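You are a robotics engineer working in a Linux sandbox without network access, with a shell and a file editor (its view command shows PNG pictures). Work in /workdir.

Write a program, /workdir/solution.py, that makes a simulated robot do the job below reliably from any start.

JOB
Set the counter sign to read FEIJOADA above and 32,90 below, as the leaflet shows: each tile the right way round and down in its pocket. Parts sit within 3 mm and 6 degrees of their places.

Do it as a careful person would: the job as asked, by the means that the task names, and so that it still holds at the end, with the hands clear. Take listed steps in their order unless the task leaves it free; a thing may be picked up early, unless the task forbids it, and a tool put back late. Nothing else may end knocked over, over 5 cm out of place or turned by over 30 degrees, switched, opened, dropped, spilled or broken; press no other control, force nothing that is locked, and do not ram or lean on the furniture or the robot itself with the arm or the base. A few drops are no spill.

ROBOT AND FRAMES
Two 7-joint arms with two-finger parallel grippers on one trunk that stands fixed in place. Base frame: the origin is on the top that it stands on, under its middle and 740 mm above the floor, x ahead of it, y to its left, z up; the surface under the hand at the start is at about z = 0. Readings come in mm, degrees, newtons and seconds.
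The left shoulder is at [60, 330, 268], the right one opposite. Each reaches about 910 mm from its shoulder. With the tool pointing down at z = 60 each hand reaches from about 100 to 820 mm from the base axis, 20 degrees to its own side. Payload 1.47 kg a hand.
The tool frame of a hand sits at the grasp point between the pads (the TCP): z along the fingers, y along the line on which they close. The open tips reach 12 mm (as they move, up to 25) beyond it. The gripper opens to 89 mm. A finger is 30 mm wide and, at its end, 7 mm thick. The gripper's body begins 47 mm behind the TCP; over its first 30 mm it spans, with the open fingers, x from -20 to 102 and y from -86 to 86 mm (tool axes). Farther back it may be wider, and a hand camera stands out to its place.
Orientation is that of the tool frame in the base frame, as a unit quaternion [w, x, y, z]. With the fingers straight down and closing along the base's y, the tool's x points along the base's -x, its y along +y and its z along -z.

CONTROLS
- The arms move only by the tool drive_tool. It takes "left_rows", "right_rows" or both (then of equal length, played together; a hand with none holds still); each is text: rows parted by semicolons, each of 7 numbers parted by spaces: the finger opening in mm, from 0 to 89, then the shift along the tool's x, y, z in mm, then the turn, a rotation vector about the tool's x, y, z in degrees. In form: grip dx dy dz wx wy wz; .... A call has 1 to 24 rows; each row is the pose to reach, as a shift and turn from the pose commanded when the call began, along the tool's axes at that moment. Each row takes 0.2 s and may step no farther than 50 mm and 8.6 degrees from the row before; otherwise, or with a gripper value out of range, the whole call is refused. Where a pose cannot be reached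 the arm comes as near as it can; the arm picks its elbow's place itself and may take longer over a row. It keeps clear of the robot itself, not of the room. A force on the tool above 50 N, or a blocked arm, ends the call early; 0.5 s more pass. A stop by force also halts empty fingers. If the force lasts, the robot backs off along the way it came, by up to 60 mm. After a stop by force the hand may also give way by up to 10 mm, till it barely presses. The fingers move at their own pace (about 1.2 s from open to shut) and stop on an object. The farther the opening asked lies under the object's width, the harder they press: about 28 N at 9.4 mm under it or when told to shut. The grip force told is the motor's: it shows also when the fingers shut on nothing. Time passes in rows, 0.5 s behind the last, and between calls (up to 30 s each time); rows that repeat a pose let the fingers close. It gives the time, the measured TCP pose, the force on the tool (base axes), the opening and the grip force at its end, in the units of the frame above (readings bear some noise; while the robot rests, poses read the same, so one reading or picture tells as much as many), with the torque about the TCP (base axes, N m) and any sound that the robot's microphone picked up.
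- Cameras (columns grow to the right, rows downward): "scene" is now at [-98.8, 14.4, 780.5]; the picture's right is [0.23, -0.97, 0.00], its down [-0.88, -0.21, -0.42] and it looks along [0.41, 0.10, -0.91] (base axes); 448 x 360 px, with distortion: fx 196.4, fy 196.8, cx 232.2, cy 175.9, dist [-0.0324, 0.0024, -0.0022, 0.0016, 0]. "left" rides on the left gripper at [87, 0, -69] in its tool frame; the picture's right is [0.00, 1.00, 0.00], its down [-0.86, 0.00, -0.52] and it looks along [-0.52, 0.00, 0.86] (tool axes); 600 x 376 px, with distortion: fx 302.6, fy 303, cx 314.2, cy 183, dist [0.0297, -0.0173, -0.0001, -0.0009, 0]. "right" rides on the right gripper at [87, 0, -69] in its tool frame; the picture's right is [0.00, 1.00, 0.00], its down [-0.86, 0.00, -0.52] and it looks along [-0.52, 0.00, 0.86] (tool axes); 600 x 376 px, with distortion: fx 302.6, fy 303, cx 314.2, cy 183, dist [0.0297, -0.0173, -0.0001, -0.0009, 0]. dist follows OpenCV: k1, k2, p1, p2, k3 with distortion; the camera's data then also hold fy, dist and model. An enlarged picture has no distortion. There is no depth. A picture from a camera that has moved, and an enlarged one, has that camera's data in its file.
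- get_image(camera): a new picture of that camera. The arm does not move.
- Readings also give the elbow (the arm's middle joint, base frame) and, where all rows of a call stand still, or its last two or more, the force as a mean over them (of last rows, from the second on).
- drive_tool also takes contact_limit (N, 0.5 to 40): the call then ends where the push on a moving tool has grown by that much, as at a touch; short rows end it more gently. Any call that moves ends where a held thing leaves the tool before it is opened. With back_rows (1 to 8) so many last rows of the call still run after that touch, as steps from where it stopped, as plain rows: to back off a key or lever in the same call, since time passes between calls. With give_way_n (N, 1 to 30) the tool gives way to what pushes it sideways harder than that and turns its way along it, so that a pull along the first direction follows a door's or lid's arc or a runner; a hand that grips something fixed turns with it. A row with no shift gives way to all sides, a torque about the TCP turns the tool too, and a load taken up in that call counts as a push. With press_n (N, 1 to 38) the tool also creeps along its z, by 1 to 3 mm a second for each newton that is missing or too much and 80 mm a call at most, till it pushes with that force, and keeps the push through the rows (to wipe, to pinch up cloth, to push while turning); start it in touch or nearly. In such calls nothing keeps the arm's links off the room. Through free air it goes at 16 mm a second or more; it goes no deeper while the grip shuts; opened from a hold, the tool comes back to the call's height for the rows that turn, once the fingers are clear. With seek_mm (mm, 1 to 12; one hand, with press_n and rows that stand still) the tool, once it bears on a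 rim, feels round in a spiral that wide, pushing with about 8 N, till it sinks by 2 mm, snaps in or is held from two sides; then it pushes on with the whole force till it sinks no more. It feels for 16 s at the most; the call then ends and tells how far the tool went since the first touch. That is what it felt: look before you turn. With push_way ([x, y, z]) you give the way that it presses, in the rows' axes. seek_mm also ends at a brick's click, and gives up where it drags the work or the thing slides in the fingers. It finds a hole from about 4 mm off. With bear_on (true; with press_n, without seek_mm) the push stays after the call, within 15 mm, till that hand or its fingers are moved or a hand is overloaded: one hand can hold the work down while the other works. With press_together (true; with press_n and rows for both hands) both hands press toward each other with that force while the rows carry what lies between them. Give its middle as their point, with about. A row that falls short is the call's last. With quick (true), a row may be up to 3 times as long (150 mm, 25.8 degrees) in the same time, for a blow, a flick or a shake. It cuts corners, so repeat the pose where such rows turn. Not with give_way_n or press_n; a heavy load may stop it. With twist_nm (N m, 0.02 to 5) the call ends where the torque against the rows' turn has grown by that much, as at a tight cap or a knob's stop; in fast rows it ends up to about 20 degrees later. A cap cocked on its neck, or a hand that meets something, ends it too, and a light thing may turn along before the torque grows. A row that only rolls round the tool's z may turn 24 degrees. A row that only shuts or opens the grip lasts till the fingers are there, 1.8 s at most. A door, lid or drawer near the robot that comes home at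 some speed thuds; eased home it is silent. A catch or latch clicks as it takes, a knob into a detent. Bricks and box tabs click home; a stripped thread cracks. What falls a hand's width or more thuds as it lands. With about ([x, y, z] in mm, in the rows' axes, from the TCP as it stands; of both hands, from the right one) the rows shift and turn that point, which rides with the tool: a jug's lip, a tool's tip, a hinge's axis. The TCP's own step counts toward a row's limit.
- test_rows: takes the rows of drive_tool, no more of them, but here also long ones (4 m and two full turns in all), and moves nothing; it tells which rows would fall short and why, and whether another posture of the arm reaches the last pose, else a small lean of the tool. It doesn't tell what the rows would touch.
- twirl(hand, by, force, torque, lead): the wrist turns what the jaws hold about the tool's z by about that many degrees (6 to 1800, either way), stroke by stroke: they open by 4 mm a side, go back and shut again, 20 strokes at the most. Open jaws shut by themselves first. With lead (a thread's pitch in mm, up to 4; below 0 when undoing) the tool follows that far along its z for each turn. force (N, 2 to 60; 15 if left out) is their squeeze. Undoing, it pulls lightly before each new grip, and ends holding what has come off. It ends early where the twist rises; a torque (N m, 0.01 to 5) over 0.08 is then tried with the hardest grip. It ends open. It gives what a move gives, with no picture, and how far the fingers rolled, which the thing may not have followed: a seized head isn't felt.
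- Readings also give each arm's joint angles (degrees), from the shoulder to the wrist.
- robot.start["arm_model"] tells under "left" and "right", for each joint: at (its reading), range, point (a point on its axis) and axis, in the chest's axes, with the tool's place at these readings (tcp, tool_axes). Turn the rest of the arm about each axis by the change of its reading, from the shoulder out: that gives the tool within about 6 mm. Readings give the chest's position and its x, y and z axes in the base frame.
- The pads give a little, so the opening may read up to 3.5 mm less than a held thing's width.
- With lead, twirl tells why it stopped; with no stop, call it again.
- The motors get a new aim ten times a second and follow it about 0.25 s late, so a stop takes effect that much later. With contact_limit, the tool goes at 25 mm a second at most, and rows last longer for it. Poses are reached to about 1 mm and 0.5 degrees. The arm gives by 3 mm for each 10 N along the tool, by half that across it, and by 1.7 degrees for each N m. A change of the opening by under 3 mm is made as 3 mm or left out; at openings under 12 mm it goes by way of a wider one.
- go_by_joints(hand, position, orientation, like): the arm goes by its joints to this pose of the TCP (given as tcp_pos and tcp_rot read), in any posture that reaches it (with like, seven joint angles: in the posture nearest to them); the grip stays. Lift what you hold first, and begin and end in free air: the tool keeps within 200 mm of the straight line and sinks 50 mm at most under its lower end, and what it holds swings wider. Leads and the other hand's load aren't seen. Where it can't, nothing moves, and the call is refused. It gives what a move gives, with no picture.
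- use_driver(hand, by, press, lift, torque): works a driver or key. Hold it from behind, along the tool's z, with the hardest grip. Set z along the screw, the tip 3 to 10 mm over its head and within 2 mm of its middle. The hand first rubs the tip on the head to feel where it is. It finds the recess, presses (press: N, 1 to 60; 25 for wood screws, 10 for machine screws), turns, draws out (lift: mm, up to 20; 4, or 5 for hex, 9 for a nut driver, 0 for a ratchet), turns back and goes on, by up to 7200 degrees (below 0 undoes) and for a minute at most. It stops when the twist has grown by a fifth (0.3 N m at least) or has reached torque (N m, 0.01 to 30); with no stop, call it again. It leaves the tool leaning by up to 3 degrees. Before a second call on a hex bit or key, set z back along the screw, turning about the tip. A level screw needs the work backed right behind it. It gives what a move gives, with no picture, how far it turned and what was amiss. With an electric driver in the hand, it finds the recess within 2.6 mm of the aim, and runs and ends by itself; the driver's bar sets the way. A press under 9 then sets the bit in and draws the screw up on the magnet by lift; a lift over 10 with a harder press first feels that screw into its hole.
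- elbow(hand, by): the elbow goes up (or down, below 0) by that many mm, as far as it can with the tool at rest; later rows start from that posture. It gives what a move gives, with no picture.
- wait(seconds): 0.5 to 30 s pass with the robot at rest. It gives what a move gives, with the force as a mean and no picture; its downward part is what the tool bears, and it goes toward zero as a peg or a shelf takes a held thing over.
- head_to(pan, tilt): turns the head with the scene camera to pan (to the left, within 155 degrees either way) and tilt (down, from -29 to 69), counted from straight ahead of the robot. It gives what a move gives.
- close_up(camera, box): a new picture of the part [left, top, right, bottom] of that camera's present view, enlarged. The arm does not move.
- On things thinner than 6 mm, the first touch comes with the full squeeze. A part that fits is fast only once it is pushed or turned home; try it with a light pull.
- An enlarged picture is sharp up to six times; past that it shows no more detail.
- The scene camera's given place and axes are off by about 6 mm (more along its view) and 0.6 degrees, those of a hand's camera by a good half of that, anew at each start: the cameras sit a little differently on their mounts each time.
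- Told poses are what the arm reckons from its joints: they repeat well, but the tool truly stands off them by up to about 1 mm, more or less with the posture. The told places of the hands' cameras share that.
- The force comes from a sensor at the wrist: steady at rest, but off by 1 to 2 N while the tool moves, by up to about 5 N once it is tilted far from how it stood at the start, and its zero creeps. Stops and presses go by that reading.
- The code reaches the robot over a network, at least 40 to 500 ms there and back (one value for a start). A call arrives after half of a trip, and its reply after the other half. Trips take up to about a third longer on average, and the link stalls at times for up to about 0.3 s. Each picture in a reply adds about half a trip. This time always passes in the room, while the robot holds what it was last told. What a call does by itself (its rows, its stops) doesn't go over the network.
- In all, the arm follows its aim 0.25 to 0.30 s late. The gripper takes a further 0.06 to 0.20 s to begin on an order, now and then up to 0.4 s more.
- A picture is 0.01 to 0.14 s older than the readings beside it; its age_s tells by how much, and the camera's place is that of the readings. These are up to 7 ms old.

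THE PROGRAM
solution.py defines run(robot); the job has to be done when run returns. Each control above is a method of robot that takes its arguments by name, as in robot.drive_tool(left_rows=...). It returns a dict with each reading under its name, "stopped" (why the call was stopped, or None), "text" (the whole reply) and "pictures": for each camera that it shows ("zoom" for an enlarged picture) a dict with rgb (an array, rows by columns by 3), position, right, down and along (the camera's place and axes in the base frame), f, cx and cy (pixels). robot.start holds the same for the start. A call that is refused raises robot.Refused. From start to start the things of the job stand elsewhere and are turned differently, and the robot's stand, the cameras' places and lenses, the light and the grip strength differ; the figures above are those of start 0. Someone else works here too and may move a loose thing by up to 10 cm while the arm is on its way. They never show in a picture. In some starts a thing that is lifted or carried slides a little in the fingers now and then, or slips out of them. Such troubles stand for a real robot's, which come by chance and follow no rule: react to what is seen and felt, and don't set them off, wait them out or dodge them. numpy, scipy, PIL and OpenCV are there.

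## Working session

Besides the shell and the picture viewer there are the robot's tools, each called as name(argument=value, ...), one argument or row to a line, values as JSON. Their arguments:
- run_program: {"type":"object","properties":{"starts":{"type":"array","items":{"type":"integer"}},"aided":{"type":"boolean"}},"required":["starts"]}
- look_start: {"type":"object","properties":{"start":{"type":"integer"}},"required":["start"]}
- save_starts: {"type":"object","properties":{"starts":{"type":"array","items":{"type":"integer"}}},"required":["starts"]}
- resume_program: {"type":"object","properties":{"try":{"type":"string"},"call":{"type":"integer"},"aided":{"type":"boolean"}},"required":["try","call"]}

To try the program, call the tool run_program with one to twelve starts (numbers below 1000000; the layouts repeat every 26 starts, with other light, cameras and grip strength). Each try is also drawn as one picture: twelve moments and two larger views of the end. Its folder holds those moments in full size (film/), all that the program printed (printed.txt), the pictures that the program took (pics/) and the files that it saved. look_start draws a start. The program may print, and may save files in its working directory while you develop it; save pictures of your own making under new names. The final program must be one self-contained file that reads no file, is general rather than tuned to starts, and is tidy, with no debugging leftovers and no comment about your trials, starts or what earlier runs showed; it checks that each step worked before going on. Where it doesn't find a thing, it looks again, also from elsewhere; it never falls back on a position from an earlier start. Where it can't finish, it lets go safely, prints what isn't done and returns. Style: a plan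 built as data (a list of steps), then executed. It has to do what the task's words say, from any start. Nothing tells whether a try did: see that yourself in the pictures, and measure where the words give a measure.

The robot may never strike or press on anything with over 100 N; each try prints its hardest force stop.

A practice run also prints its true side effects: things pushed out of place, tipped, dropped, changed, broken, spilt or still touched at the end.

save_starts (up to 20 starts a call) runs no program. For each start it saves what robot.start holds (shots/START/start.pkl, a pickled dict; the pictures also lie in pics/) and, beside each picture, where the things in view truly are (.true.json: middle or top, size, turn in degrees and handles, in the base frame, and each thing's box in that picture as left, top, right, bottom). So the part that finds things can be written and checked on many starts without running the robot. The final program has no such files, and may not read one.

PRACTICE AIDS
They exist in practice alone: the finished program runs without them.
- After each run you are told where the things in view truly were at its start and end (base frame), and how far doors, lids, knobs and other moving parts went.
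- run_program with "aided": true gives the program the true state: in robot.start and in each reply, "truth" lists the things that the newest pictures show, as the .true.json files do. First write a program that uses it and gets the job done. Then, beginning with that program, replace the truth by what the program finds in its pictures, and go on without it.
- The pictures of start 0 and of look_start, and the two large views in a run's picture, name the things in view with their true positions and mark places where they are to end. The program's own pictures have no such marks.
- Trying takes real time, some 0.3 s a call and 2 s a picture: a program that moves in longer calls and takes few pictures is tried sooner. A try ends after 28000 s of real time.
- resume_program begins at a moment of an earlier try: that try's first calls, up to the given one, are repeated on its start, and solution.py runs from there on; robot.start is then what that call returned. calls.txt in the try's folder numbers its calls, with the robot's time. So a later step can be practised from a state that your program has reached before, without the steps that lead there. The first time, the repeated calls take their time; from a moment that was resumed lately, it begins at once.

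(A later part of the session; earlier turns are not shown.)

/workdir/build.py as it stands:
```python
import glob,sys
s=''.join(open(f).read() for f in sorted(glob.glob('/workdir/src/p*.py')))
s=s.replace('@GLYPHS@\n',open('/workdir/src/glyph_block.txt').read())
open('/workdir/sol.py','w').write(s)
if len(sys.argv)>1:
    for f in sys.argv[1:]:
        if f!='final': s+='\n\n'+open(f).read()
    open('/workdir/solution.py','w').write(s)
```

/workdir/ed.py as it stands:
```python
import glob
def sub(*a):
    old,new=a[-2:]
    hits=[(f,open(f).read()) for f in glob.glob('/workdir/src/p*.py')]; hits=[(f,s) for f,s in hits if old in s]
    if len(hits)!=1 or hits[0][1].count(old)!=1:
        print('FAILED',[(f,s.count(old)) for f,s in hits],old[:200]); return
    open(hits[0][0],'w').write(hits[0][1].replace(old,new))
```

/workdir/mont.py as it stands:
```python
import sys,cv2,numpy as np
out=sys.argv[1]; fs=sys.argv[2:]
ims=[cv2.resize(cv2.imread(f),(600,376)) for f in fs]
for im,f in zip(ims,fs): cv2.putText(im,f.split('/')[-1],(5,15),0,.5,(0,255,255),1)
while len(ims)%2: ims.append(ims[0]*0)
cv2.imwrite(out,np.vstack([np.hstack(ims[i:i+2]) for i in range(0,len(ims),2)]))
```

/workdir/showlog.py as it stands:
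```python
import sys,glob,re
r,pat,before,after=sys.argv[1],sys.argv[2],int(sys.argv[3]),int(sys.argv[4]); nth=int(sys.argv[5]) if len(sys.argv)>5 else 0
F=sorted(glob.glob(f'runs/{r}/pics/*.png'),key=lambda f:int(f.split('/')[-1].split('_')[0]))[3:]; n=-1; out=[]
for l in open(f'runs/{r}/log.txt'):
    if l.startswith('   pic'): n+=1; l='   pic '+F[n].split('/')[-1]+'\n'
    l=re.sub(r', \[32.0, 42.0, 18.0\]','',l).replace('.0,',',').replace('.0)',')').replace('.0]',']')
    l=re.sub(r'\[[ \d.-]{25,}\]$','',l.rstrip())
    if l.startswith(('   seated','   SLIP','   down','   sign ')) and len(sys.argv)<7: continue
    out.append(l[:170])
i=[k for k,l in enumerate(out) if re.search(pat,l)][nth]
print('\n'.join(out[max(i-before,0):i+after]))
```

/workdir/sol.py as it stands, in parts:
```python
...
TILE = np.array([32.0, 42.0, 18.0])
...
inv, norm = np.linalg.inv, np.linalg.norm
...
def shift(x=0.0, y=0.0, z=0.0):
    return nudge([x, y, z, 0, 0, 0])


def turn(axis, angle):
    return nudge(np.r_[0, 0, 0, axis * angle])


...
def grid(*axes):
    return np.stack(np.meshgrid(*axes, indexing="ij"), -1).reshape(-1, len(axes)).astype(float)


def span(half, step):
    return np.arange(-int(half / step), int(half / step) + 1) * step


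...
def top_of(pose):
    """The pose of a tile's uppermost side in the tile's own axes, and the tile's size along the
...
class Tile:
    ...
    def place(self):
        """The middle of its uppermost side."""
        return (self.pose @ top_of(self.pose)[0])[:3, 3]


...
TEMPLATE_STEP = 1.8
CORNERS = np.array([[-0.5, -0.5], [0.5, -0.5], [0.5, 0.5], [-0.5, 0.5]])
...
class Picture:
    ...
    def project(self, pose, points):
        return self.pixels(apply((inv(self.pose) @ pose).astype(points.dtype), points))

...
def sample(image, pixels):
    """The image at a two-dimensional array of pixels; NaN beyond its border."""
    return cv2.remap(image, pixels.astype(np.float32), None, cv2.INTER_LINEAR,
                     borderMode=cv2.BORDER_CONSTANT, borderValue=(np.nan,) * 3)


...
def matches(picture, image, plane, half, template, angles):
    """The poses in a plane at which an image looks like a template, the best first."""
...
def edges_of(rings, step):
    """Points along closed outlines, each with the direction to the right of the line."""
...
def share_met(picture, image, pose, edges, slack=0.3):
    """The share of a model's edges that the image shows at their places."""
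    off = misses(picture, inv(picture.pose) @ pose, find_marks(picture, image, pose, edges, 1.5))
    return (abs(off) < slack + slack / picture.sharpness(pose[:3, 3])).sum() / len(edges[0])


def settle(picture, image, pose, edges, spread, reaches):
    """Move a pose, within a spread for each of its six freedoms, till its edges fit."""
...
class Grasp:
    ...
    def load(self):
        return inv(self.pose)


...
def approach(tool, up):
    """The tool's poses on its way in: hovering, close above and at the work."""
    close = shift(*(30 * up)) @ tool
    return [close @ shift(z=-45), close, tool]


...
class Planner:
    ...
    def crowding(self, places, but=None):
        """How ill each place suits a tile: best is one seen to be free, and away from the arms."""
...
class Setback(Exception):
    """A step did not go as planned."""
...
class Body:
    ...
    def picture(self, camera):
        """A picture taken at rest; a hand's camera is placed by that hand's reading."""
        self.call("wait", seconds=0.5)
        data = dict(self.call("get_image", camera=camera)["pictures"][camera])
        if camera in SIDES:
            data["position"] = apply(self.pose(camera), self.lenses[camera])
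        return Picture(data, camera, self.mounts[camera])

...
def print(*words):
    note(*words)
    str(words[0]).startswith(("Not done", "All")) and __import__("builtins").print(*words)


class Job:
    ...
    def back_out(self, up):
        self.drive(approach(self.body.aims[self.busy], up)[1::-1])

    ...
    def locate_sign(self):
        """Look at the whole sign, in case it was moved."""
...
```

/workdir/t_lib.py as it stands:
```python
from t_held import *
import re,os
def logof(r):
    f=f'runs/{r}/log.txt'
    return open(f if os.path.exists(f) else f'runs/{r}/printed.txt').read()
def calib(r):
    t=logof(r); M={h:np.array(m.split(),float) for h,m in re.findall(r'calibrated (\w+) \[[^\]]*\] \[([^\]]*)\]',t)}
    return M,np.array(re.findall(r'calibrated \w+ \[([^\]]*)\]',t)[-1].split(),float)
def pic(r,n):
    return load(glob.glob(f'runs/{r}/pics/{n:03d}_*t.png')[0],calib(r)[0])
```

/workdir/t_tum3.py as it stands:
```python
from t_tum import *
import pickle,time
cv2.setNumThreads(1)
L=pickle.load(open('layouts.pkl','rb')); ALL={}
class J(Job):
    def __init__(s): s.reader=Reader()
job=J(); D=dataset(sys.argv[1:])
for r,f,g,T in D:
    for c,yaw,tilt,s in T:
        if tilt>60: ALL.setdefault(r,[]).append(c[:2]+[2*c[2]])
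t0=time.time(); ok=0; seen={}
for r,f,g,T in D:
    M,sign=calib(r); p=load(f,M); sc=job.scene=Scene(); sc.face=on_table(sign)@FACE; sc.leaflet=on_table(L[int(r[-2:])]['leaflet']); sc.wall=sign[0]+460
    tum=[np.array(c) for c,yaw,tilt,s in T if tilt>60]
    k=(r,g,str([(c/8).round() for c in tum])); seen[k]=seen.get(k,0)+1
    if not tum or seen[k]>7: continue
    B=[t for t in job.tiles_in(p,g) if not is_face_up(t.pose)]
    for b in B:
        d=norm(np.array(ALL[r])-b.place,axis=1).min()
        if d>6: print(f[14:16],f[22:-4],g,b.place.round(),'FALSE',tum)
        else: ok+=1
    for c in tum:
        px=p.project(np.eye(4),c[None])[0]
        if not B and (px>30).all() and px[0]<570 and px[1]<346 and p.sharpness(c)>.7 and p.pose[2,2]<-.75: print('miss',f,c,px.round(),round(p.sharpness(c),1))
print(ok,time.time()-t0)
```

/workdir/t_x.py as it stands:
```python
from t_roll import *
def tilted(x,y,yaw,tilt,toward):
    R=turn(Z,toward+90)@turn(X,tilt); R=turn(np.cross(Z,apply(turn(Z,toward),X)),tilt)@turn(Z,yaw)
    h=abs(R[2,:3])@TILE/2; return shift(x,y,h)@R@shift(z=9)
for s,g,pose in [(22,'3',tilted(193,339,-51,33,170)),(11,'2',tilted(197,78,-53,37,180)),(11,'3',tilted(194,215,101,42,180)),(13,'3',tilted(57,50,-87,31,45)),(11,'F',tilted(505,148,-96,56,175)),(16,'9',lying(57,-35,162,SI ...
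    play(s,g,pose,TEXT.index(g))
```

```bash
cd /workdir; grep -E "^  take|did not go|   down|  insert" runs/025_start7/log.txt | awk '/take/{h=$3; g=$2; c=$0; sub(/.*cost/,"",c); split(c,a," ")} /insert/{p=$0} /did not go/{if(!d) print g,h,a[1],a[2],"BLOCKED",p; else print g,h,"down-fail"; d=0} /down \[/{ if (!d) print g,h,a[1],a[2],"ok",p; d=1} /take/{d=0}' | cut -c1-70 | uniq -c -w 18; ls runs/025_start7/pics | grep -E "^3(4|5|6)[0-9]_.*png"; python3 mont.py view/a.png runs/025_start7/pics/353_right.png runs/025_start7/pics/343_right.png
```

```text
      1 F left 49 32.0 ok   insert 30 [-29. -40.  16. 162.  12.  58. 156.]
      1 E right 19 42.0 ok   insert 9 [ 75.  38.  -4.  82. -11.  41. -12.]
      5 I right 0 42.0 BLOCKED   insert 10 [ 76.  44.  -3.  68. -14.  64. -11.
      1 I right 0 42.0 ok   insert 10 [ 76.  45.  -3.  67. -13.  64. -12.]
      1 I right down-fail
      1 I right 0 42.0 BLOCKED   insert 10 [ 76.  44.  -3.  67. -13.  64. -12.
      1 I right 0 42.0 ok   insert 10 [ 76.  45.  -3.  67. -13.  64. -12.]
      1 I right down-fail
      1 J right 0 42.0 ok   insert 11 [ 75.  35.  -3.  83. -15.  58. -11.]
      1 J right down-fail
      1 J right 0 42.0 ok   insert 11 [ 75.  36.  -3.  81. -15.  59. -11.]
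      1 J right down-fail
      1 J right 0 42.0 ok   insert 11 [ 75.  36.  -3.  81. -15.  59. -11.]
      1 J right down-fail
      1 J right 0 42.0 ok   insert 11 [ 75.  36.  -3.  81. -15.  59. -11.]
      1 J right down-fail
      1 J right 0 42.0 ok   insert 11 [ 75.  36.  -3.  81. -15.  59. -11.]
      1 J right down-fail
      1 J right 0 42.0 ok   insert 11 [ 75.  36.  -3.  81. -15.  59. -11.]
      1 J right down-fail
      1 J right 0 42.0 ok   insert 11 [ 75.  36.  -3.  81. -15.  59. -11.]
      1 J right down-fail
      1 J right 0 42.0 ok   insert 11 [ 75.  36.  -3.  81. -15.  59. -11.]
      1 J right down-fail
      1 J right 0 42.0 ok   insert 11 [ 75.  36.  -3.  81. -15.  59. -11.]
      1 J right down-fail
      1 O right 58 32.0 ok   insert 11 [  73.   29.   -3.   93.  -16.   54. -1
      1 O right down-fail
      1 O right 58 32.0 ok   insert 11 [  73.   29.   -3.   93.  -16.   54. -1
      1 O right down-fail
      1 O right 58 32.0 ok   insert 11 [  73.   28.   -3.   94.  -16.   54. -1
      1 O right down-fail
      1 O right 58 32.0 ok   insert 11 [  73.   28.   -3.   94.  -16.   54. -1
      1 O right down-fail
      1 O right 58 32.0 ok   insert 11 [  73.   28.   -3.   94.  -16.   54. -1
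      1 O right down-fail
      1 O right 58 32.0 ok   insert 11 [  73.   28.   -3.   94.  -16.   54. -1
      1 O right down-fail
      1 O right 58 32.0 ok   insert 11 [  73.   28.   -3.   94.  -16.   54. -1
      1 O right down-fail
      1 O right 58 32.0 ok   insert 11 [  73.   28.   -3.   94.  -16.   54. -1
      1 O right down-fail
      1 O right 58 32.0 ok   insert 11 [  73.   28.   -3.   94.  -16.   54. -1
      1 O right down-fail
      1 O right 58 32.0 ok   insert 11 [  73.   28.   -3.   94.  -16.   54. -1
      1 O right down-fail
      1 O right 58 32.0 ok   insert 11 [  73.   28.   -3.   94.  -16.   54. -1
      1 O right down-fail
      1 O right 58 32.0 ok   insert 11 [  73.   28.   -3.   94.  -16.   54. -1
      1 O right down-fail
      1 O right 58 32.0 ok   insert 11 [  73.   28.   -3.   94.  -16.   54. -1
      1 O right down-fail
      1 O right 58 32.0 ok   insert 11 [  73.   28.   -3.   94.  -16.   54. -1
      1 O right down-fail
      1 O right 58 32.0 ok   insert 11 [  73.   28.   -3.   94.  -16.   54. -1
      1 O right down-fail
      1 O right 58 32.0 ok   insert 11 [  73.   28.   -3.   94.  -16.   54. -1
      1 O right down-fail
      1 O right 58 32.0 ok   insert 11 [  73.   28.   -3.   94.  -16.   54. -1
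      1 O right down-fail
      1 O right 58 32.0 ok   insert 11 [  73.   28.   -3.   94.  -16.   54. -1
      1 O right down-fail
      1 A left 0 42.0 ok   insert 27 [ 35. -46.   1. 171. -12.  43. 135.]
      1 A left down-fail
      1 A left 0 42.0 ok   insert 27 [ 34. -46.   1. 171. -12.  44. 134.]
      1 A left down-fail
      1 A left 0 42.0 ok   insert 27 [ 34. -46.   1. 171. -12.  44. 134.]
      1 A left down-fail
      1 A left 0 42.0 ok   insert 26 [ 34. -46.   1. 171. -13.  44. 134.]
      1 A left down-fail
      1 A left 0 42.0 ok   insert 27 [ 34. -46.   1. 171. -13.  44. 134.]
      1 A left down-fail
      1 A left 0 42.0 ok   insert 26 [ 35. -46.   1. 171. -13.  44. 134.]
      1 A left down-fail
      1 A left 0 42.0 ok   insert 26 [ 34. -46.   1. 171. -12.  44. 134.]
      1 A left down-fail
      1 A left 0 42.0 ok   insert 26 [ 34. -46.   1. 171. -12.  44. 134.]
      1 A left down-fail
      1 A left 0 42.0 ok   insert 26 [ 34. -46.   1. 171. -12.  44. 134.]
      1 A left down-fail
      1 A left 0 42.0 ok   insert 26 [ 34. -45.   1. 171. -12.  44. 134.]
      1 A left down-fail
      1 A left 0 42.0 ok   insert 26 [ 34. -46.   1. 171. -12.  44. 134.]
      1 A left down-fail
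      1 A left 0 42.0 ok   insert 26 [ 34. -46.   1. 171. -12.  44. 134.]
      1 A left down-fail
      1 A left 0 42.0 ok   insert 26 [ 34. -46.   1. 171. -12.  44. 134.]
      1 A left down-fail
      1 A left 0 42.0 ok   insert 26 [ 34. -45.   1. 171. -12.  44. 134.]
      1 A left down-fail
      1 A left 0 42.0 ok   insert 26 [ 34. -46.   1. 171. -12.  44. 134.]
      1 A left down-fail
      1 A left 0 42.0 ok   insert 26 [ 34. -46.   1. 171. -12.  44. 134.]
      1 A left down-fail
      1 A left 0 42.0 ok   insert 26 [ 34. -46.   1. 171. -12.  44. 134.]
      1 A left down-fail
      1 A left 0 42.0 ok   insert 26 [ 34. -45.   1. 171. -12.  44. 134.]
      1 A left down-fail
      1 D left 28 42.0 ok   insert 17 [ 39. -40.   1. 168. -14.  41. -39.]
      1 D left down-fail
      1 D left 28 42.0 ok   insert 17 [ 39. -40.   1. 168. -14.  41. -39.]
      1 D left down-fail
      1 D left 28 42.0 ok   insert 17 [ 39. -39.   1. 167. -14.  41. -39.]
      1 D left down-fail
      1 D left 28 42.0 ok   insert 17 [ 39. -39.   1. 168. -14.  41. -39.]
      1 D left down-fail
      1 D left 28 42.0 ok   insert 17 [ 39. -40.   1. 168. -14.  41. -39.]
      1 D left down-fail
      1 D left 28 42.0 ok   insert 18 [ 39. -40.   1. 168. -14.  41. -39.]
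      1 D left down-fail
      1 D left 28 42.0 ok   insert 18 [ 39. -40.   1. 168. -14.  41. -39.]
      1 D left down-fail
      1 D left 28 42.0 ok   insert 18 [ 39. -40.   1. 168. -13.  41. -39.]
      1 D left down-fail
      1 D left 28 42.0 ok   insert 18 [ 39. -40.   1. 168. -13.  41. -39.]
      1 D left down-fail
      1 D left 28 42.0 ok   insert 18 [ 39. -40.   1. 168. -13.  41. -39.]
      1 D left down-fail
      1 D left 28 42.0 ok   insert 18 [ 39. -40.   1. 168. -13.  41. -40.]
      1 D left down-fail
      1 D left 28 42.0 ok   insert 19 [ 39. -40.   1. 168. -13.  41. -40.]
      1 D left down-fail
      1 D left 28 42.0 ok   insert 18 [ 39. -40.   1. 168. -13.  41. -39.]
      1 D left down-fail
      1 D left 28 42.0 ok   insert 18 [ 39. -40.   1. 168. -13.  41. -39.]
      1 D left down-fail
      1 A left 0 42.0 ok   insert 13 [ 45. -30.   2. 162. -16.  40. -31.]
      1 A left down-fail
      1 A left 0 42.0 ok   insert 13 [ 45. -31.   2. 162. -15.  39. -31.]
      1 A left down-fail
      1 A left 0 42.0 ok   insert 13 [ 45. -31.   2. 162. -15.  39. -31.]
      1 A left down-fail
      1 A left 0 42.0 ok   insert 13 [ 45. -31.   2. 162. -15.  39. -32.]
      1 A left down-fail
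      1 A left 0 42.0 ok   insert 13 [ 45. -31.   2. 162. -15.  39. -32.]
      1 A left down-fail
      1 A left 0 42.0 ok   insert 13 [ 45. -31.   2. 162. -15.  39. -32.]
      1 A left down-fail
      1 A left 0 42.0 ok   insert 13 [ 45. -31.   2. 162. -15.  39. -32.]
      1 A left down-fail
      1 A left 0 42.0 ok   insert 13 [ 45. -31.   2. 162. -15.  39. -32.]
      1 A left down-fail
      1 A left 0 42.0 ok   insert 13 [ 45. -31.   2. 162. -15.  39. -32.]
      1 A left down-fail
      1 A left 0 42.0 ok   insert 13 [ 45. -31.   2. 162. -15.  39. -32.]
      1 A left down-fail
      1 A left 0 42.0 ok   insert 13 [ 45. -31.   2. 163. -15.  38. -32.]
      1 A left down-fail
      1 A left 0 42.0 ok   insert 13 [ 45. -31.   2. 163. -15.  38. -32.]
      1 A left down-fail
      1 A left 0 42.0 ok   insert 13 [ 45. -31.   2. 163. -15.  38. -32.]
      1 A left down-fail
      1 A left 0 42.0 ok   insert 13 [ 45. -31.   2. 163. -15.  38. -32.]
      1 A left down-fail
      1 A left 0 42.0 ok   insert 13 [ 45. -31.   2. 163. -15.  38. -32.]
      1 A left down-fail
      1 A left 0 42.0 ok   insert 13 [ 45. -31.   2. 163. -15.  39. -32.]
      1 A left down-fail
      1 A left 0 42.0 ok   insert 12 [ 44. -31.   2. 163. -15.  38. -32.]
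      1 A left down-fail
      1 A left 0 42.0 ok   insert 12 [ 45. -31.   2. 163. -15.  38. -32.]
      1 A left down-fail
      1 A left 0 42.0 ok   insert 12 [ 44. -31.   2. 163. -15.  38. -32.]
      1 A left down-fail
      1 A left 0 42.0 ok   insert 12 [ 44. -32.   2. 163. -15.  38. -32.]
      1 A left down-fail
      1 3 left 75 32.0 ok   insert 49 [  40.  -44.  -33.  162.  -18.   72. -15
      1 3 left down-fail
      1 3 left 75 32.0 ok   insert 49 [  41.  -43.  -33.  162.  -18.   72. -15
      1 3 left down-fail
      1 3 left 75 32.0 ok   insert 48 [  41.  -43.  -33.  162.  -18.   72. -15
      1 3 left down-fail
      1 3 left 75 32.0 ok   insert 48 [  41.  -43.  -33.  162.  -18.   72. -15
      1 3 left down-fail
      1 3 left 75 32.0 ok   insert 48 [  41.  -43.  -33.  162.  -17.   72. -15
      1 3 left down-fail
      1 3 left 75 32.0 ok   insert 48 [  41.  -43.  -33.  162.  -17.   72. -15
      1 3 left down-fail
      1 3 left 75 32.0 ok   insert 48 [  41.  -43.  -33.  162.  -17.   72. -15
      1 3 left down-fail
      1 3 left 75 32.0 ok   insert 48 [  41.  -43.  -33.  162.  -17.   72. -15
      1 3 left down-fail
      1 3 left 75 32.0 ok   insert 48 [  42.  -43.  -33.  162.  -17.   72. -15
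      1 3 left down-fail
      1 3 left 75 32.0 ok   insert 48 [  42.  -43.  -33.  162.  -17.   72. -15
      1 3 left down-fail
      1 3 left 75 32.0 ok   insert 48 [  42.  -43.  -33.  162.  -17.   72. -15
      1 3 left down-fail
      1 3 left 75 32.0 ok   insert 48 [  42.  -42.  -33.  162.  -17.   72. -15
      1 3 left down-fail
      1 3 left 75 32.0 ok   insert 47 [  42.  -42.  -33.  161.  -17.   72. -15
      1 3 left down-fail
      1 3 left 75 32.0 ok   insert 47 [  42.  -42.  -33.  161.  -17.   72. -15
      1 3 left down-fail
      1 3 left 75 32.0 ok   insert 47 [  42.  -42.  -33.  161.  -17.   72. -15
      1 3 left down-fail
      1 3 left 75 32.0 ok   insert 47 [  42.  -42.  -33.  161.  -17.   72. -15
      1 3 left down-fail
      1 3 left 75 32.0 ok   insert 47 [  42.  -42.  -33.  161.  -17.   72. -15
      1 3 left down-fail
      1 2 right 45 42.0 ok   insert 29 [ 85.  15. -13. 131. -10.   1. -12.]
      1 2 right down-fail
      1 2 right 45 42.0 ok   insert 26 [ 85.  15. -13. 130. -11.   3. -11.]
      1 2 right down-fail
      1 2 right 45 42.0 ok   insert 17 [ 82.  17.  -8. 122. -16.  18.  -5.]
      1 2 right down-fail
      1 2 right 45 42.0 ok   insert 16 [ 82.  17.  -8. 122. -16.  18.  -6.]
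      1 2 right down-fail
      1 2 right 45 42.0 ok   insert 16 [ 82.  17.  -8. 121. -16.  19.  -6.]
      1 2 right down-fail
      1 2 right 45 42.0 ok   insert 16 [ 81.  17.  -8. 121. -16.  20.  -6.]
      1 2 right down-fail
      1 2 right 45 42.0 ok   insert 16 [ 81.  17.  -8. 120. -16.  20.  -6.]
      1 2 right down-fail
      1 2 right 45 42.0 ok   insert 16 [ 81.  17.  -7. 120. -16.  20.  -6.]
      1 2 right down-fail
      1 2 right 45 42.0 ok   insert 15 [ 81.  17.  -7. 120. -16.  21.  -6.]
      1 2 right down-fail
      1 2 right 45 42.0 ok   insert 15 [ 81.  17.  -7. 120. -16.  21.  -6.]
      1 2 right down-fail
      1 2 right 45 42.0 ok   insert 15 [ 81.  18.  -7. 119. -16.  22.  -6.]
      1 2 right down-fail
      1 2 right 45 42.0 ok   insert 15 [ 81.  18.  -7. 119. -16.  22.  -6.]
      1 2 right down-fail
      1 2 right 45 42.0 ok   insert 15 [ 81.  18.  -7. 119. -16.  22.  -6.]
      1 2 right down-fail
      1 2 right 45 42.0 ok   insert 15 [ 81.  18.  -7. 119. -16.  22.  -6.]
      1 2 right down-fail
      1 2 right 45 42.0 ok   insert 15 [ 81.  18.  -7. 119. -16.  23.  -6.]
      1 2 right down-fail
      1 9 right 0 42.0 ok   insert 13 [ 79.  19.  -3. 110. -18.  48.  -3.]
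      1 9 right down-fail
      1 9 right 0 42.0 ok   insert 13 [ 79.  19.  -3. 110. -18.  48.  -3.]
      1 9 right down-fail
      1 9 right 0 42.0 ok   insert 13 [ 79.  19.  -3. 110. -18.  48.  -3.]
      1 9 right down-fail
      1 9 right 0 42.0 ok   insert 13 [ 79.  19.  -3. 110. -18.  48.  -3.]
      1 9 right down-fail
      1 9 right 0 42.0 ok   insert 13 [ 79.  19.  -3. 110. -18.  48.  -3.]
      1 9 right down-fail
      1 9 right 0 42.0 ok   insert 13 [ 79.  19.  -3. 110. -18.  48.  -3.]
      1 9 right down-fail
      1 9 right 0 42.0 ok   insert 13 [ 79.  19.  -3. 110. -18.  48.  -3.]
      1 9 right down-fail
      1 9 right 0 42.0 ok   insert 13 [ 79.  19.  -3. 110. -18.  48.  -3.]
      1 9 right down-fail
      1 9 right 0 42.0 ok   insert 13 [ 79.  19.  -3. 110. -18.  48.  -3.]
      1 9 right down-fail
      1 9 right 0 42.0 ok   insert 13 [ 79.  19.  -3. 110. -18.  48.  -3.]
      1 9 right down-fail
      1 0 right 49 32.0 ok   insert 0 [  69.   15.    0.  113.   -0.   52. -11
      1 0 right down-fail
      1 0 right 0 42.0 ok   insert 14 [ 78.  13.  -3. 119. -20.  45.  -3.]
      1 0 right down-fail
      1 0 right 0 42.0 ok   insert 14 [ 78.  13.  -3. 119. -20.  45.  -3.]
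      1 0 right down-fail
      1 0 right 0 42.0 ok   insert 14 [ 78.  13.  -3. 119. -20.  45.  -3.]
      1 0 right down-fail
      1 0 right 0 42.0 ok   insert 14 [ 78.  12.  -3. 120. -20.  45.  -3.]
      1 0 right down-fail
      1 0 right 0 42.0 ok   insert 14 [ 78.  12.  -3. 120. -20.  45.  -3.]
      1 0 right down-fail
      1 0 right 0 42.0 ok   insert 14 [ 78.  12.  -3. 120. -20.  45.  -3.]
      1 0 right down-fail
      1 0 right 0 42.0 ok   insert 14 [ 78.  13.  -3. 120. -20.  45.  -3.]
      1 0 right down-fail
      1 I right 0 42.0 ok   insert 10 [ 76.  42.  -3.  72. -14.  62. -12.]
      1 J right 0 42.0 ok   insert 11 [ 75.  33.  -3.  86. -15.  57. -11.]
      1 O right 0 42.0 ok   insert 12 [ 73.  26.  -3.  98. -16.  53. -11.]
      1 A left 0 42.0 ok   insert 24 [ 36. -44.   1. 170. -12.  43. -44.]
      1 D left 0 42.0 ok   insert 12 [ 42. -36.   2. 165. -14.  41. 144.]
      1 A right 169 42.0 ok   insert 12 [ 63.  -2.  -3. 140. -13.  22. -21.]
      1 A left 19 42.0 ok   insert 16 [ 40. -38.   1. 171.   4.  27. -53.]
      1 3 left 75 32.0 ok   insert 43 [  29.  -39.  -19.  162.   -8.   69. -15
      1 2 right 0 42.0 ok   insert 12 [ 81.  27.  -3.  98. -17.  52.  -3.]
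      1 9 right 19 42.0 ok   insert 18 [ 79.   9.  -7. 130. -20.  24.  -3.]
      1 0 right 0 42.0 ok   insert 14 [ 78.  11.  -3. 122. -20.  45.  -2.]
341_left.png
345_left.png
363_right.png[ WARN:0@0.010] global loadsave.cpp:275 findDecoder imread_('runs/025_start7/pics/353_right.png'): can't open/read file: check file path/integrity
Traceback (most recent call last):
  File "/workdir/mont.py", line 3, in <module>
    ims=[cv2.resize(cv2.imread(f),(600,376)) for f in fs]
         ~~~~~~~~~~^^^^^^^^^^^^^^^^^^^^^^^^^
cv2.error: OpenCV(4.12.0) /io/opencv/modules/imgproc/src/resize.cpp:4208: error: (-215:Assertion failed) !ssize.empty() in function 'resize'
```

View /workdir/runs/025_start7/pics/353_right.png

```text
The path /workdir/runs/025_start7/pics/353_right.png does not exist. Please provide a valid path.
```

```bash
cd /workdir; python3 showlog.py 025_start7 "drag I right" 2 12 | cut -c1-100; sed -n 332,350p runs/025_start7/log.txt | grep -E "sign|down|held"; sed -n 1630,1650p runs/025_start7/log.txt | grep -E "sign|down|held"; grep -n -A3 "locate" runs/025_start7/log.txt | cut -c1-140 | head -20; python3 mont.py view/a.png runs/025_start7/pics/3{24,41,63}_*t.png 2>/dev/null || ls runs/025_start7/pics | grep -E "^3[0-9][0-9]_.*png"
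```

```text
   saw [('I', 159, 295, 32, 0)]
   TRUE I [([159, 296, 16], -153, 90)]
  drag I right [159. 295.  32.] [ -19. -108.    0.] 49 
   in False 
   drawn None [ -19.  -104.2  -25.3]
   pic 363_right.png
   saw [('I', 159, 290, 18, 1)]
  drag I left [159. 290.  18.] [ -19. -108.    0.] 43 
   in False 
   drawn None [ -18.9 -107.8   -2.5]
   pic 383_left.png
   saw [('I', 140, 182, 18, 1)]
  take I right [140. 182.  18.] cost 0 42.0 0 
   pic 394_right.png
set the J: the tile did not go down into its pocket
   held J [ 0.4   0.14  0.1  -0.07 -0.1   0.06] [0.95 0.95] -1.0
   held J [ 0.13 -0.    0.7   0.   -0.17 -0.02] [0.94 0.95] -1.0
   sign [ 0.02 -0.04  0.04  0.06] 40
   down [0. 0.] [-0.7  0.4] 5.8
   down [1. 0.] [0.8 0.2] 5.8
   down [ 0.  -1.8] [ 0.3 -1.8] 6.0
   down [0.  2.5] [-0.2  2.1] 5.8
   down [-2.2 -2. ] [-2.1 -1.6] 5.9
   down [3.2 0. ] [ 3.  -0.2] 5.8
   down [-3.  1.] [-2.5  0.6] 5.8
set the A: the tile did not go down into its pocket
   held A [-0.14 -0.07  0.   -0.05  0.22 -0.04] [0.92 0.92] 1.0
   sign [-0.02 -0.19 -0.01 -0.02] 35
   down [0. 0.] [0.6 0.6] 5.5
   down [-1.  0.] [-1.2 -0.3] 5.6
   down [ 0.5 -1. ] [ 0.4 -0.9] 5.6
   down [-0.8  1. ] [-0.7  1.3] 5.5
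   down [3. 0.] [ 3.3 -0.7] 5.6
   down [ 0.  -3.2] [-1.  -3.4] 5.4
   down [1.8 3. ] [2.3 3. ] 5.6
   down [ 1.2 -3.2] [ 1.2 -3.2] 5.6
   down [-0.2  3.8] [-0.8  4. ] 5.9
   down [-3.8  0. ] [-3.3 -0.3] 5.3
   down [-3.2 -2.8] [-3.3 -2.7] 5.3
   down [-3.8  2. ] [-3.4  2.2] 5.8
   down [ 3.8 -3.2] [ 3.5 -2.9] 5.7
   down [4.5 2. ] [4.3 1.9] 5.4
set the A: the tile did not go down into its pocket
3208:   locate [304.19058702 242.74626203 -89.18444648] [304.19058702 251.74626203 -88.68444648] 0.919113323647499
3209-   sign [0.7  0.82 0.18 0.47] 196
3210-   pic 7815.0 right
3211-  inspect 1 90
--
3391:   locate [303.40198579 242.25516375 -89.81285196] [304.40198579 242.25516375 -88.81285196] 0.9289850179872742
3392-   sign [ 0.  0.  0. -0.] 0
3393-   pic 8348.5 right
3394-  inspect 11 90
300_right.png
310_left.png
322_left.png
329_left.png
341_left.png
345_left.png
363_right.png
383_left.png
394_right.png
```

```bash
cd /workdir; python3 showlog.py 025_start3 "A: LOST" 62 1 | head -24 | cut -c1-120; python3 showlog.py 025_start22 "F is out of" 9 1 | cut -c1-120;  python3 showlog.py 025_start22 "A is out of" 9 1 | cut -c1-120
```

```text
set the A: the A slipped out of the fingers
   pic 802_left.png
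   search A [360.  90.  80.] 1063 True
   saw [('A', 426, 192, 42, 0)]
   TRUE A [([423, 194, 16], 73, 90), ([327, 90, 57], -90, 15)]
   pic 807_left.png
   TRUE A [([423, 194, 16], 73, 90), ([327, 90, 57], -90, 15)]
   pic 812_left.png
   search A [360. -60.  18.] 899 True
   TRUE A [([327, 90, 57], -90, 15)]
   pic 815_left.png
   search A [240. 300.  80.] 840 True
   TRUE A [([423, 194, 16], 73, 90), ([327, 90, 57], -90, 15)]
   pic 821_left.png
   search A [300. 240.  80.] 733 True
   saw [('A', 423, 196, 42, 0)]
   TRUE A [([423, 194, 16], 73, 90), ([327, 90, 57], -90, 15)]
   pic 824_left.png
   TRUE A [([423, 194, 16], 73, 90), ([327, 90, 57], -90, 15)]
   pic 828_left.png
   search A [ 420. -180.   18.] 706 True
   TRUE A [([327, 90, 57], -90, 15)]
   pic 832_left.png
   search A [ 300. -300.   18.] 638 True
   DROP F [301. 390. 151.] speed 55 tilt 15
set the F: the F slipped out of the fingers
   pic 070_left.png
   search F [300. 370.  80.] 1116 True
   saw [('A', 140, 513, 18, 1), ('P', 250, 660, 18, 1), ('5', 335, 581, 18, 1), ('I', 415, 607, 18, 1), ('F', 236, 359, 
   TRUE F [([237, 359, 39], -72, 165)]
   pic 074_left.png
   saw [('F', 236, 359, 45, -1)]
   TRUE F [([237, 359, 39], -72, 165)]
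set the F: the F is out of reach
   DROP A [304.  96. 151.] speed 63 tilt 13
set the A: the A slipped out of the fingers
   pic 726_left.png
   search A [300. 130.  80.] 1116 True
   saw [('9', 289, -99, 18, 1), ('A', 219, 364, 41, -1)]
   TRUE A [([327, 190, 57], -90, 15), ([317, -66, 18], -47, 31)]
   pic 729_left.png
   saw [('A', 220, 363, 41, -1)]
   TRUE A [([327, 190, 57], -90, 15), ([317, -66, 18], -47, 31)]
set the A: the A is out of reach
```

View /workdir/runs/025_start3/film.png

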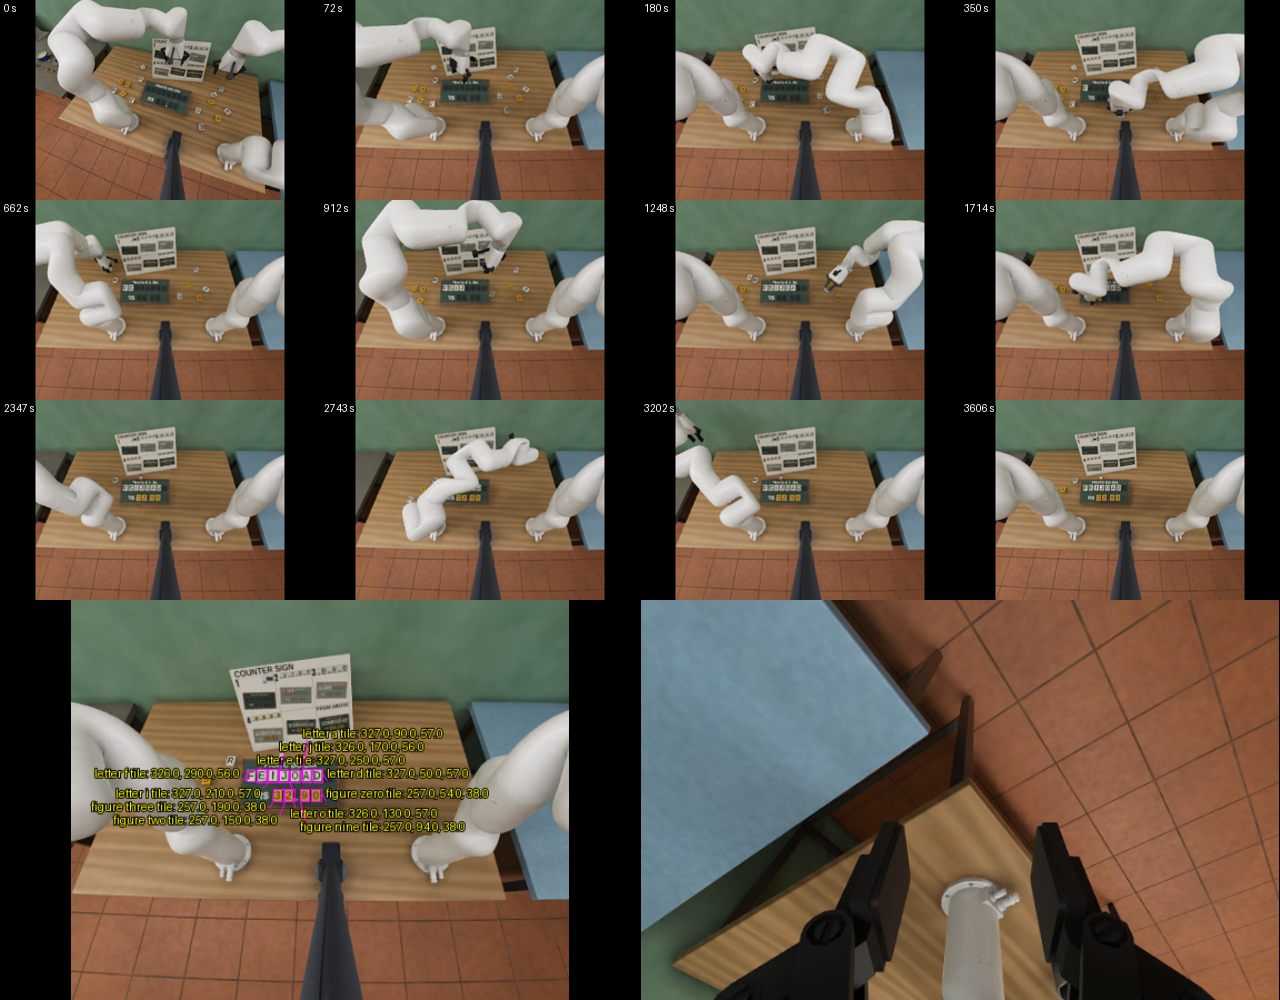

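```bash
cd /workdir; python3 mont.py view/a.png runs/025_start3/pics/8{02,07,21,24}_left.png runs/025_start22/pics/{074,729}_left.png
```

```text
(no output)
```

View /workdir/view/a.png

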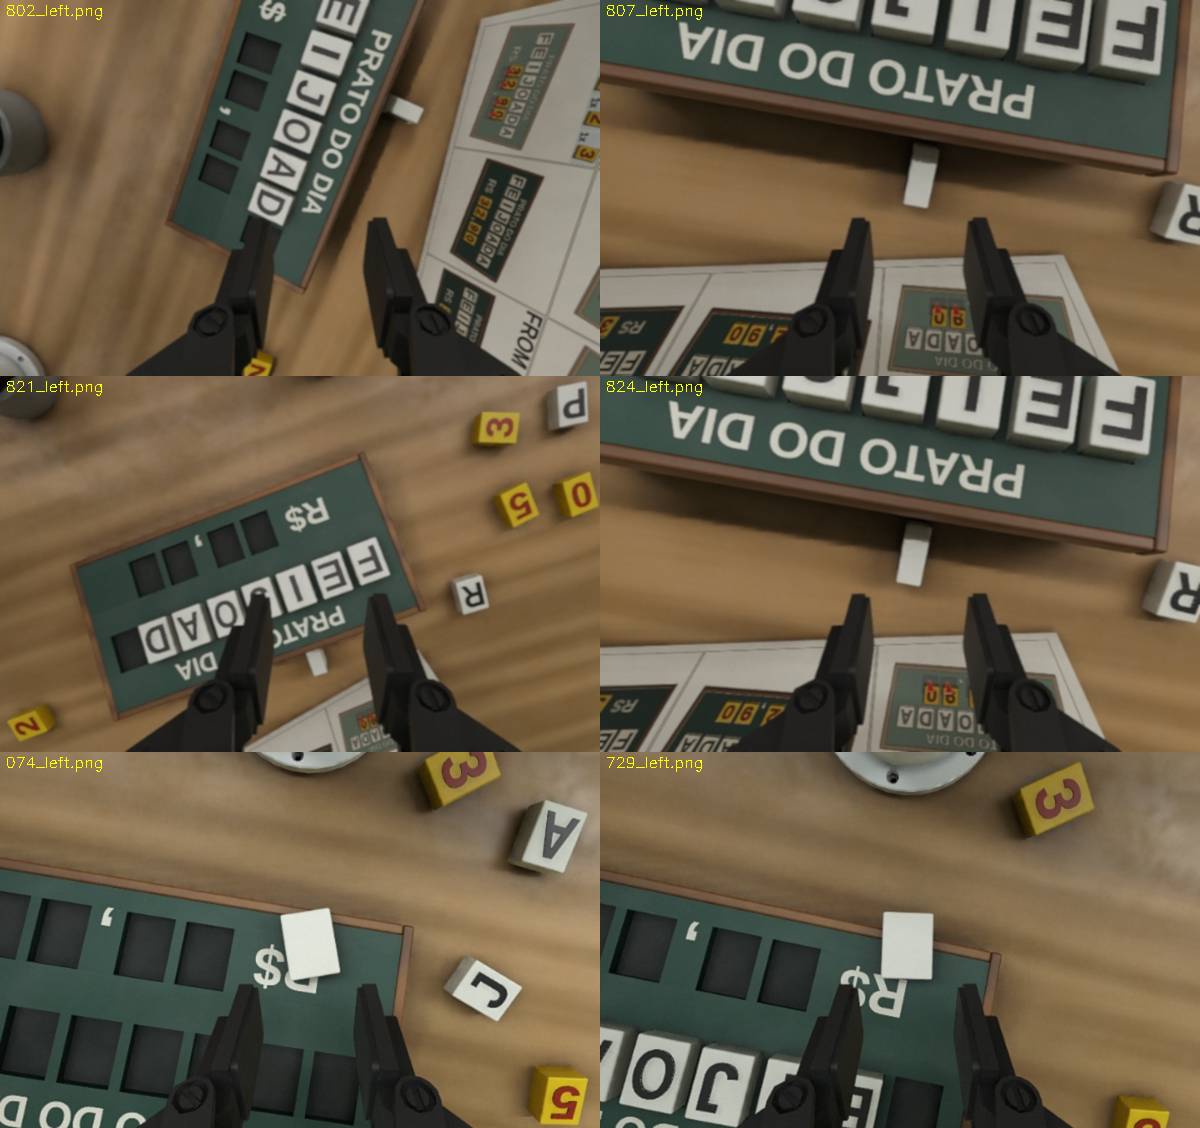

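```bash
cd /workdir; cat > /tmp/e.py <<'E'
from ed import sub
sub('''                    side = sample(image, picture.project(pose, grid(us, vs, [0])[None]))[0]
                    dark, bright = np.percentile(side[inside.ravel() > 3], (4, 90))
                    score = share_met(picture, image, pose, edges, 0.5)
                    if dark > max(0.8 * bright, 85) and score > best_score:
''','''                    side = np.nan_to_num(sample(image, picture.project(
                        pose, grid(us, vs, [0]).reshape(len(us), -1, 3))))
                    plain = np.percentile((side / (grey_closing(side, 7) + 1))[inside > 3], 4)
                    score = share_met(picture, image, pose, edges, 0.5)
                    if plain > 0.85 and np.median(side[inside > 3]) > 90 and score > best_score:
''')
sub('''                poses = approach(tool, Z) + approach(shift(*step) @ tool, Z)[::-1]
''','''                sunk = shift(z=-fall) @ tool
                poses = approach(tool, Z) + [sunk] + approach(shift(*step) @ sunk, Z)[::-1]
''')
sub('''        costs = self.crowding(place + steps, tile) / 2
''','''        fall = 0 if tile.place[2] < TILE[2] + 3 else tile.place[2] - 4      # should it topple
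        costs = self.crowding(place + steps, tile) / 2
''')
sub('''            self.back_out(up)
            raise Setback("the tile did not go down into its pocket")''','''            self.back_out(up)
            self.locate_sign()
            raise Setback("the tile did not go down into its pocket")''')
E
PYTHONPATH=. python3 /tmp/e.py; python3 build.py; export OMP_NUM_THREADS=1 OPENBLAS_NUM_THREADS=1; (python3 t_x.py > /tmp/x.txt &) ; sed -i 's/L\[int(r\[-2:\])\]/L[int(r.split("start")[1])%26]/; s/f\[14:16\],f\[22:-4\]/r,f[-14:-4]/' t_tum3.py; timeout 560 python3 t_tum3.py 025_start3 025_start24 023_start13 023_start16 | cut -c1-150; cat /tmp/x.txt
```

```text
miss runs/025_start3/pics/802_left.png [423. 194.  16.] [399. 108.] 0.8
miss runs/025_start3/pics/807_left.png [423. 194.  16.] [320. 173.] 1.4
miss runs/025_start3/pics/821_left.png [423. 194.  16.] [314. 276.] 0.8
miss runs/025_start3/pics/824_left.png [423. 194.  16.] [313. 175.] 1.4
miss runs/025_start24/pics/794_left.png [ 391. -132.   21.] [373. 295.] 0.8
023_start13 1144_right 2 [ 404. -157.   32.] FALSE [array([ 407., -158.,   21.])]
023_start16 /769_right D [ 401. -138.   42.] FALSE [array([ 419., -337.,   21.])]
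miss runs/023_start16/pics/991_left.png [ 401. -270.   16.] [315. 156.] 1.1
90 431.39369893074036
22 3 [188. 340.  29.]: DRAG[-30.  52.] L c137 l32 s400 SET 4s
11 2 [192.  78.  30.]: L c120 l45 s4 SET 3s
11 3 [188. 215.  29.]: R c150 l20 s9 SET 2s
13 3 [60. 53. 29.]: R c47 l42 s32 SET 2s
11 F [517. 147.  40.]: NONE 3s
16 9 [ 57. -35.  32.]: DRAG[ 30. -52.] L c19 l15 s10 >[130. -70.  32.] up0 l15 s45 w1; L c0 l30 s47 >[130. -70.  18.] up1 l60 s29 w2; R c0 l0 s4 SET 6s
16 9 [ 57. -35.  32.]: L c0 l30 s501 >[130. -70.  18.] up1 l60 s29 w2; R c0 l0 s4 SET 1s
16 9 [ 57. -35.  32.]: DRAG[ 30. -52.] R c0 l0 s15 >[130. -30.  32.] up0 l0 s0 w2; R c18 l24 s15 >[ 370. -230.   18.] up1 l66 s61 w3; R c0 l0 s0 SET 5s
13 I [554. 219.  32.]: NONE 5s
13 I [554. 219.  32.]: NONE 5s
13 I [554. 219.  32.]: NONE 5s
22 J [132. 371.  18.]: NONE 13s
```

```bash
cd /workdir; cat > t_y.py <<'E'
from t_tum import *
for r,ns,c in (('025_start3',(802,807,821,824),(423,194)),('025_start24',(794,),(391,-132)),('023_start16',(991,),(401,-270))):
  for n in ns:
    p=pic(r,n); image=p.blue if r!='x' else p.yellow; out=[]
    for rest in (turn(Y,90),turn(X,90)):
        top,size=top_of(rest); us, vs = (span(side / 2 + 5.5, TEMPLATE_STEP) for side in size[:2])
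        inside = np.minimum(size[0] / 2 - abs(us)[:, None], size[1] / 2 - abs(vs)); edges = edges_of([CORNERS[::-1] * size[:2]], 2.5)
        for pose in matches(p,image,shift(*p.pose[:2,3],size[2]),420,np.clip(inside/1.5,-1,1),range(0,180,12)):
            if norm(pose[:2,3]-c)<25:
                pose=settle(p,image,pose,edges,(4,4,0,0,0,8),(3,1.5)); side=np.nan_to_num(sample(image,p.project(pose,grid(us,vs,[0]).reshape(len(us),-1,3))))
                out.append((pose[:3,3].round(),np.percentile(side[inside>3],(4,50,90)).round(),round(float(np.percentile((side/(grey_closing(side,7)+1))[inside>3],4)),2),round(float(share_met(p,image,pose,edges,.5)),2)))
    print(r,n,out)
E
export OMP_NUM_THREADS=1 OPENBLAS_NUM_THREADS=1; python3 t_y.py| sed 's/array//g'; grep -A2 "leaflet" <(python3 -c "
import pickle;L=pickle.load(open('layouts.pkl','rb'));print('leaflet',L[3]['leaflet'],L[3]['sign'])")
```

```text
025_start3 802 [(([434., 193.,  32.]), ([ 56., 162., 168.]), 0.82, 0.72), (([426., 191.,  42.]), ([148., 164., 168.]), 0.98, 0.92)]
025_start3 807 [(([434., 194.,  32.]), ([ 52., 161., 169.]), 0.73, 0.67), (([426., 194.,  42.]), ([144., 163., 169.]), 0.99, 0.58)]
025_start3 821 [(([433., 194.,  32.]), ([ 65., 160., 166.]), 0.96, 0.57), (([423., 197.,  42.]), ([144., 161., 166.]), 0.99, 0.79)]
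025_start3 824 [(([434., 194.,  32.]), ([ 56., 170., 178.]), 0.74, 0.67), (([428., 194.,  42.]), ([156., 172., 178.]), 0.98, 0.58)]
025_start24 794 []
023_start16 991 []
leaflet (606.0, 132.0, -79.0) (306.0, 150.0, -90.0)
```

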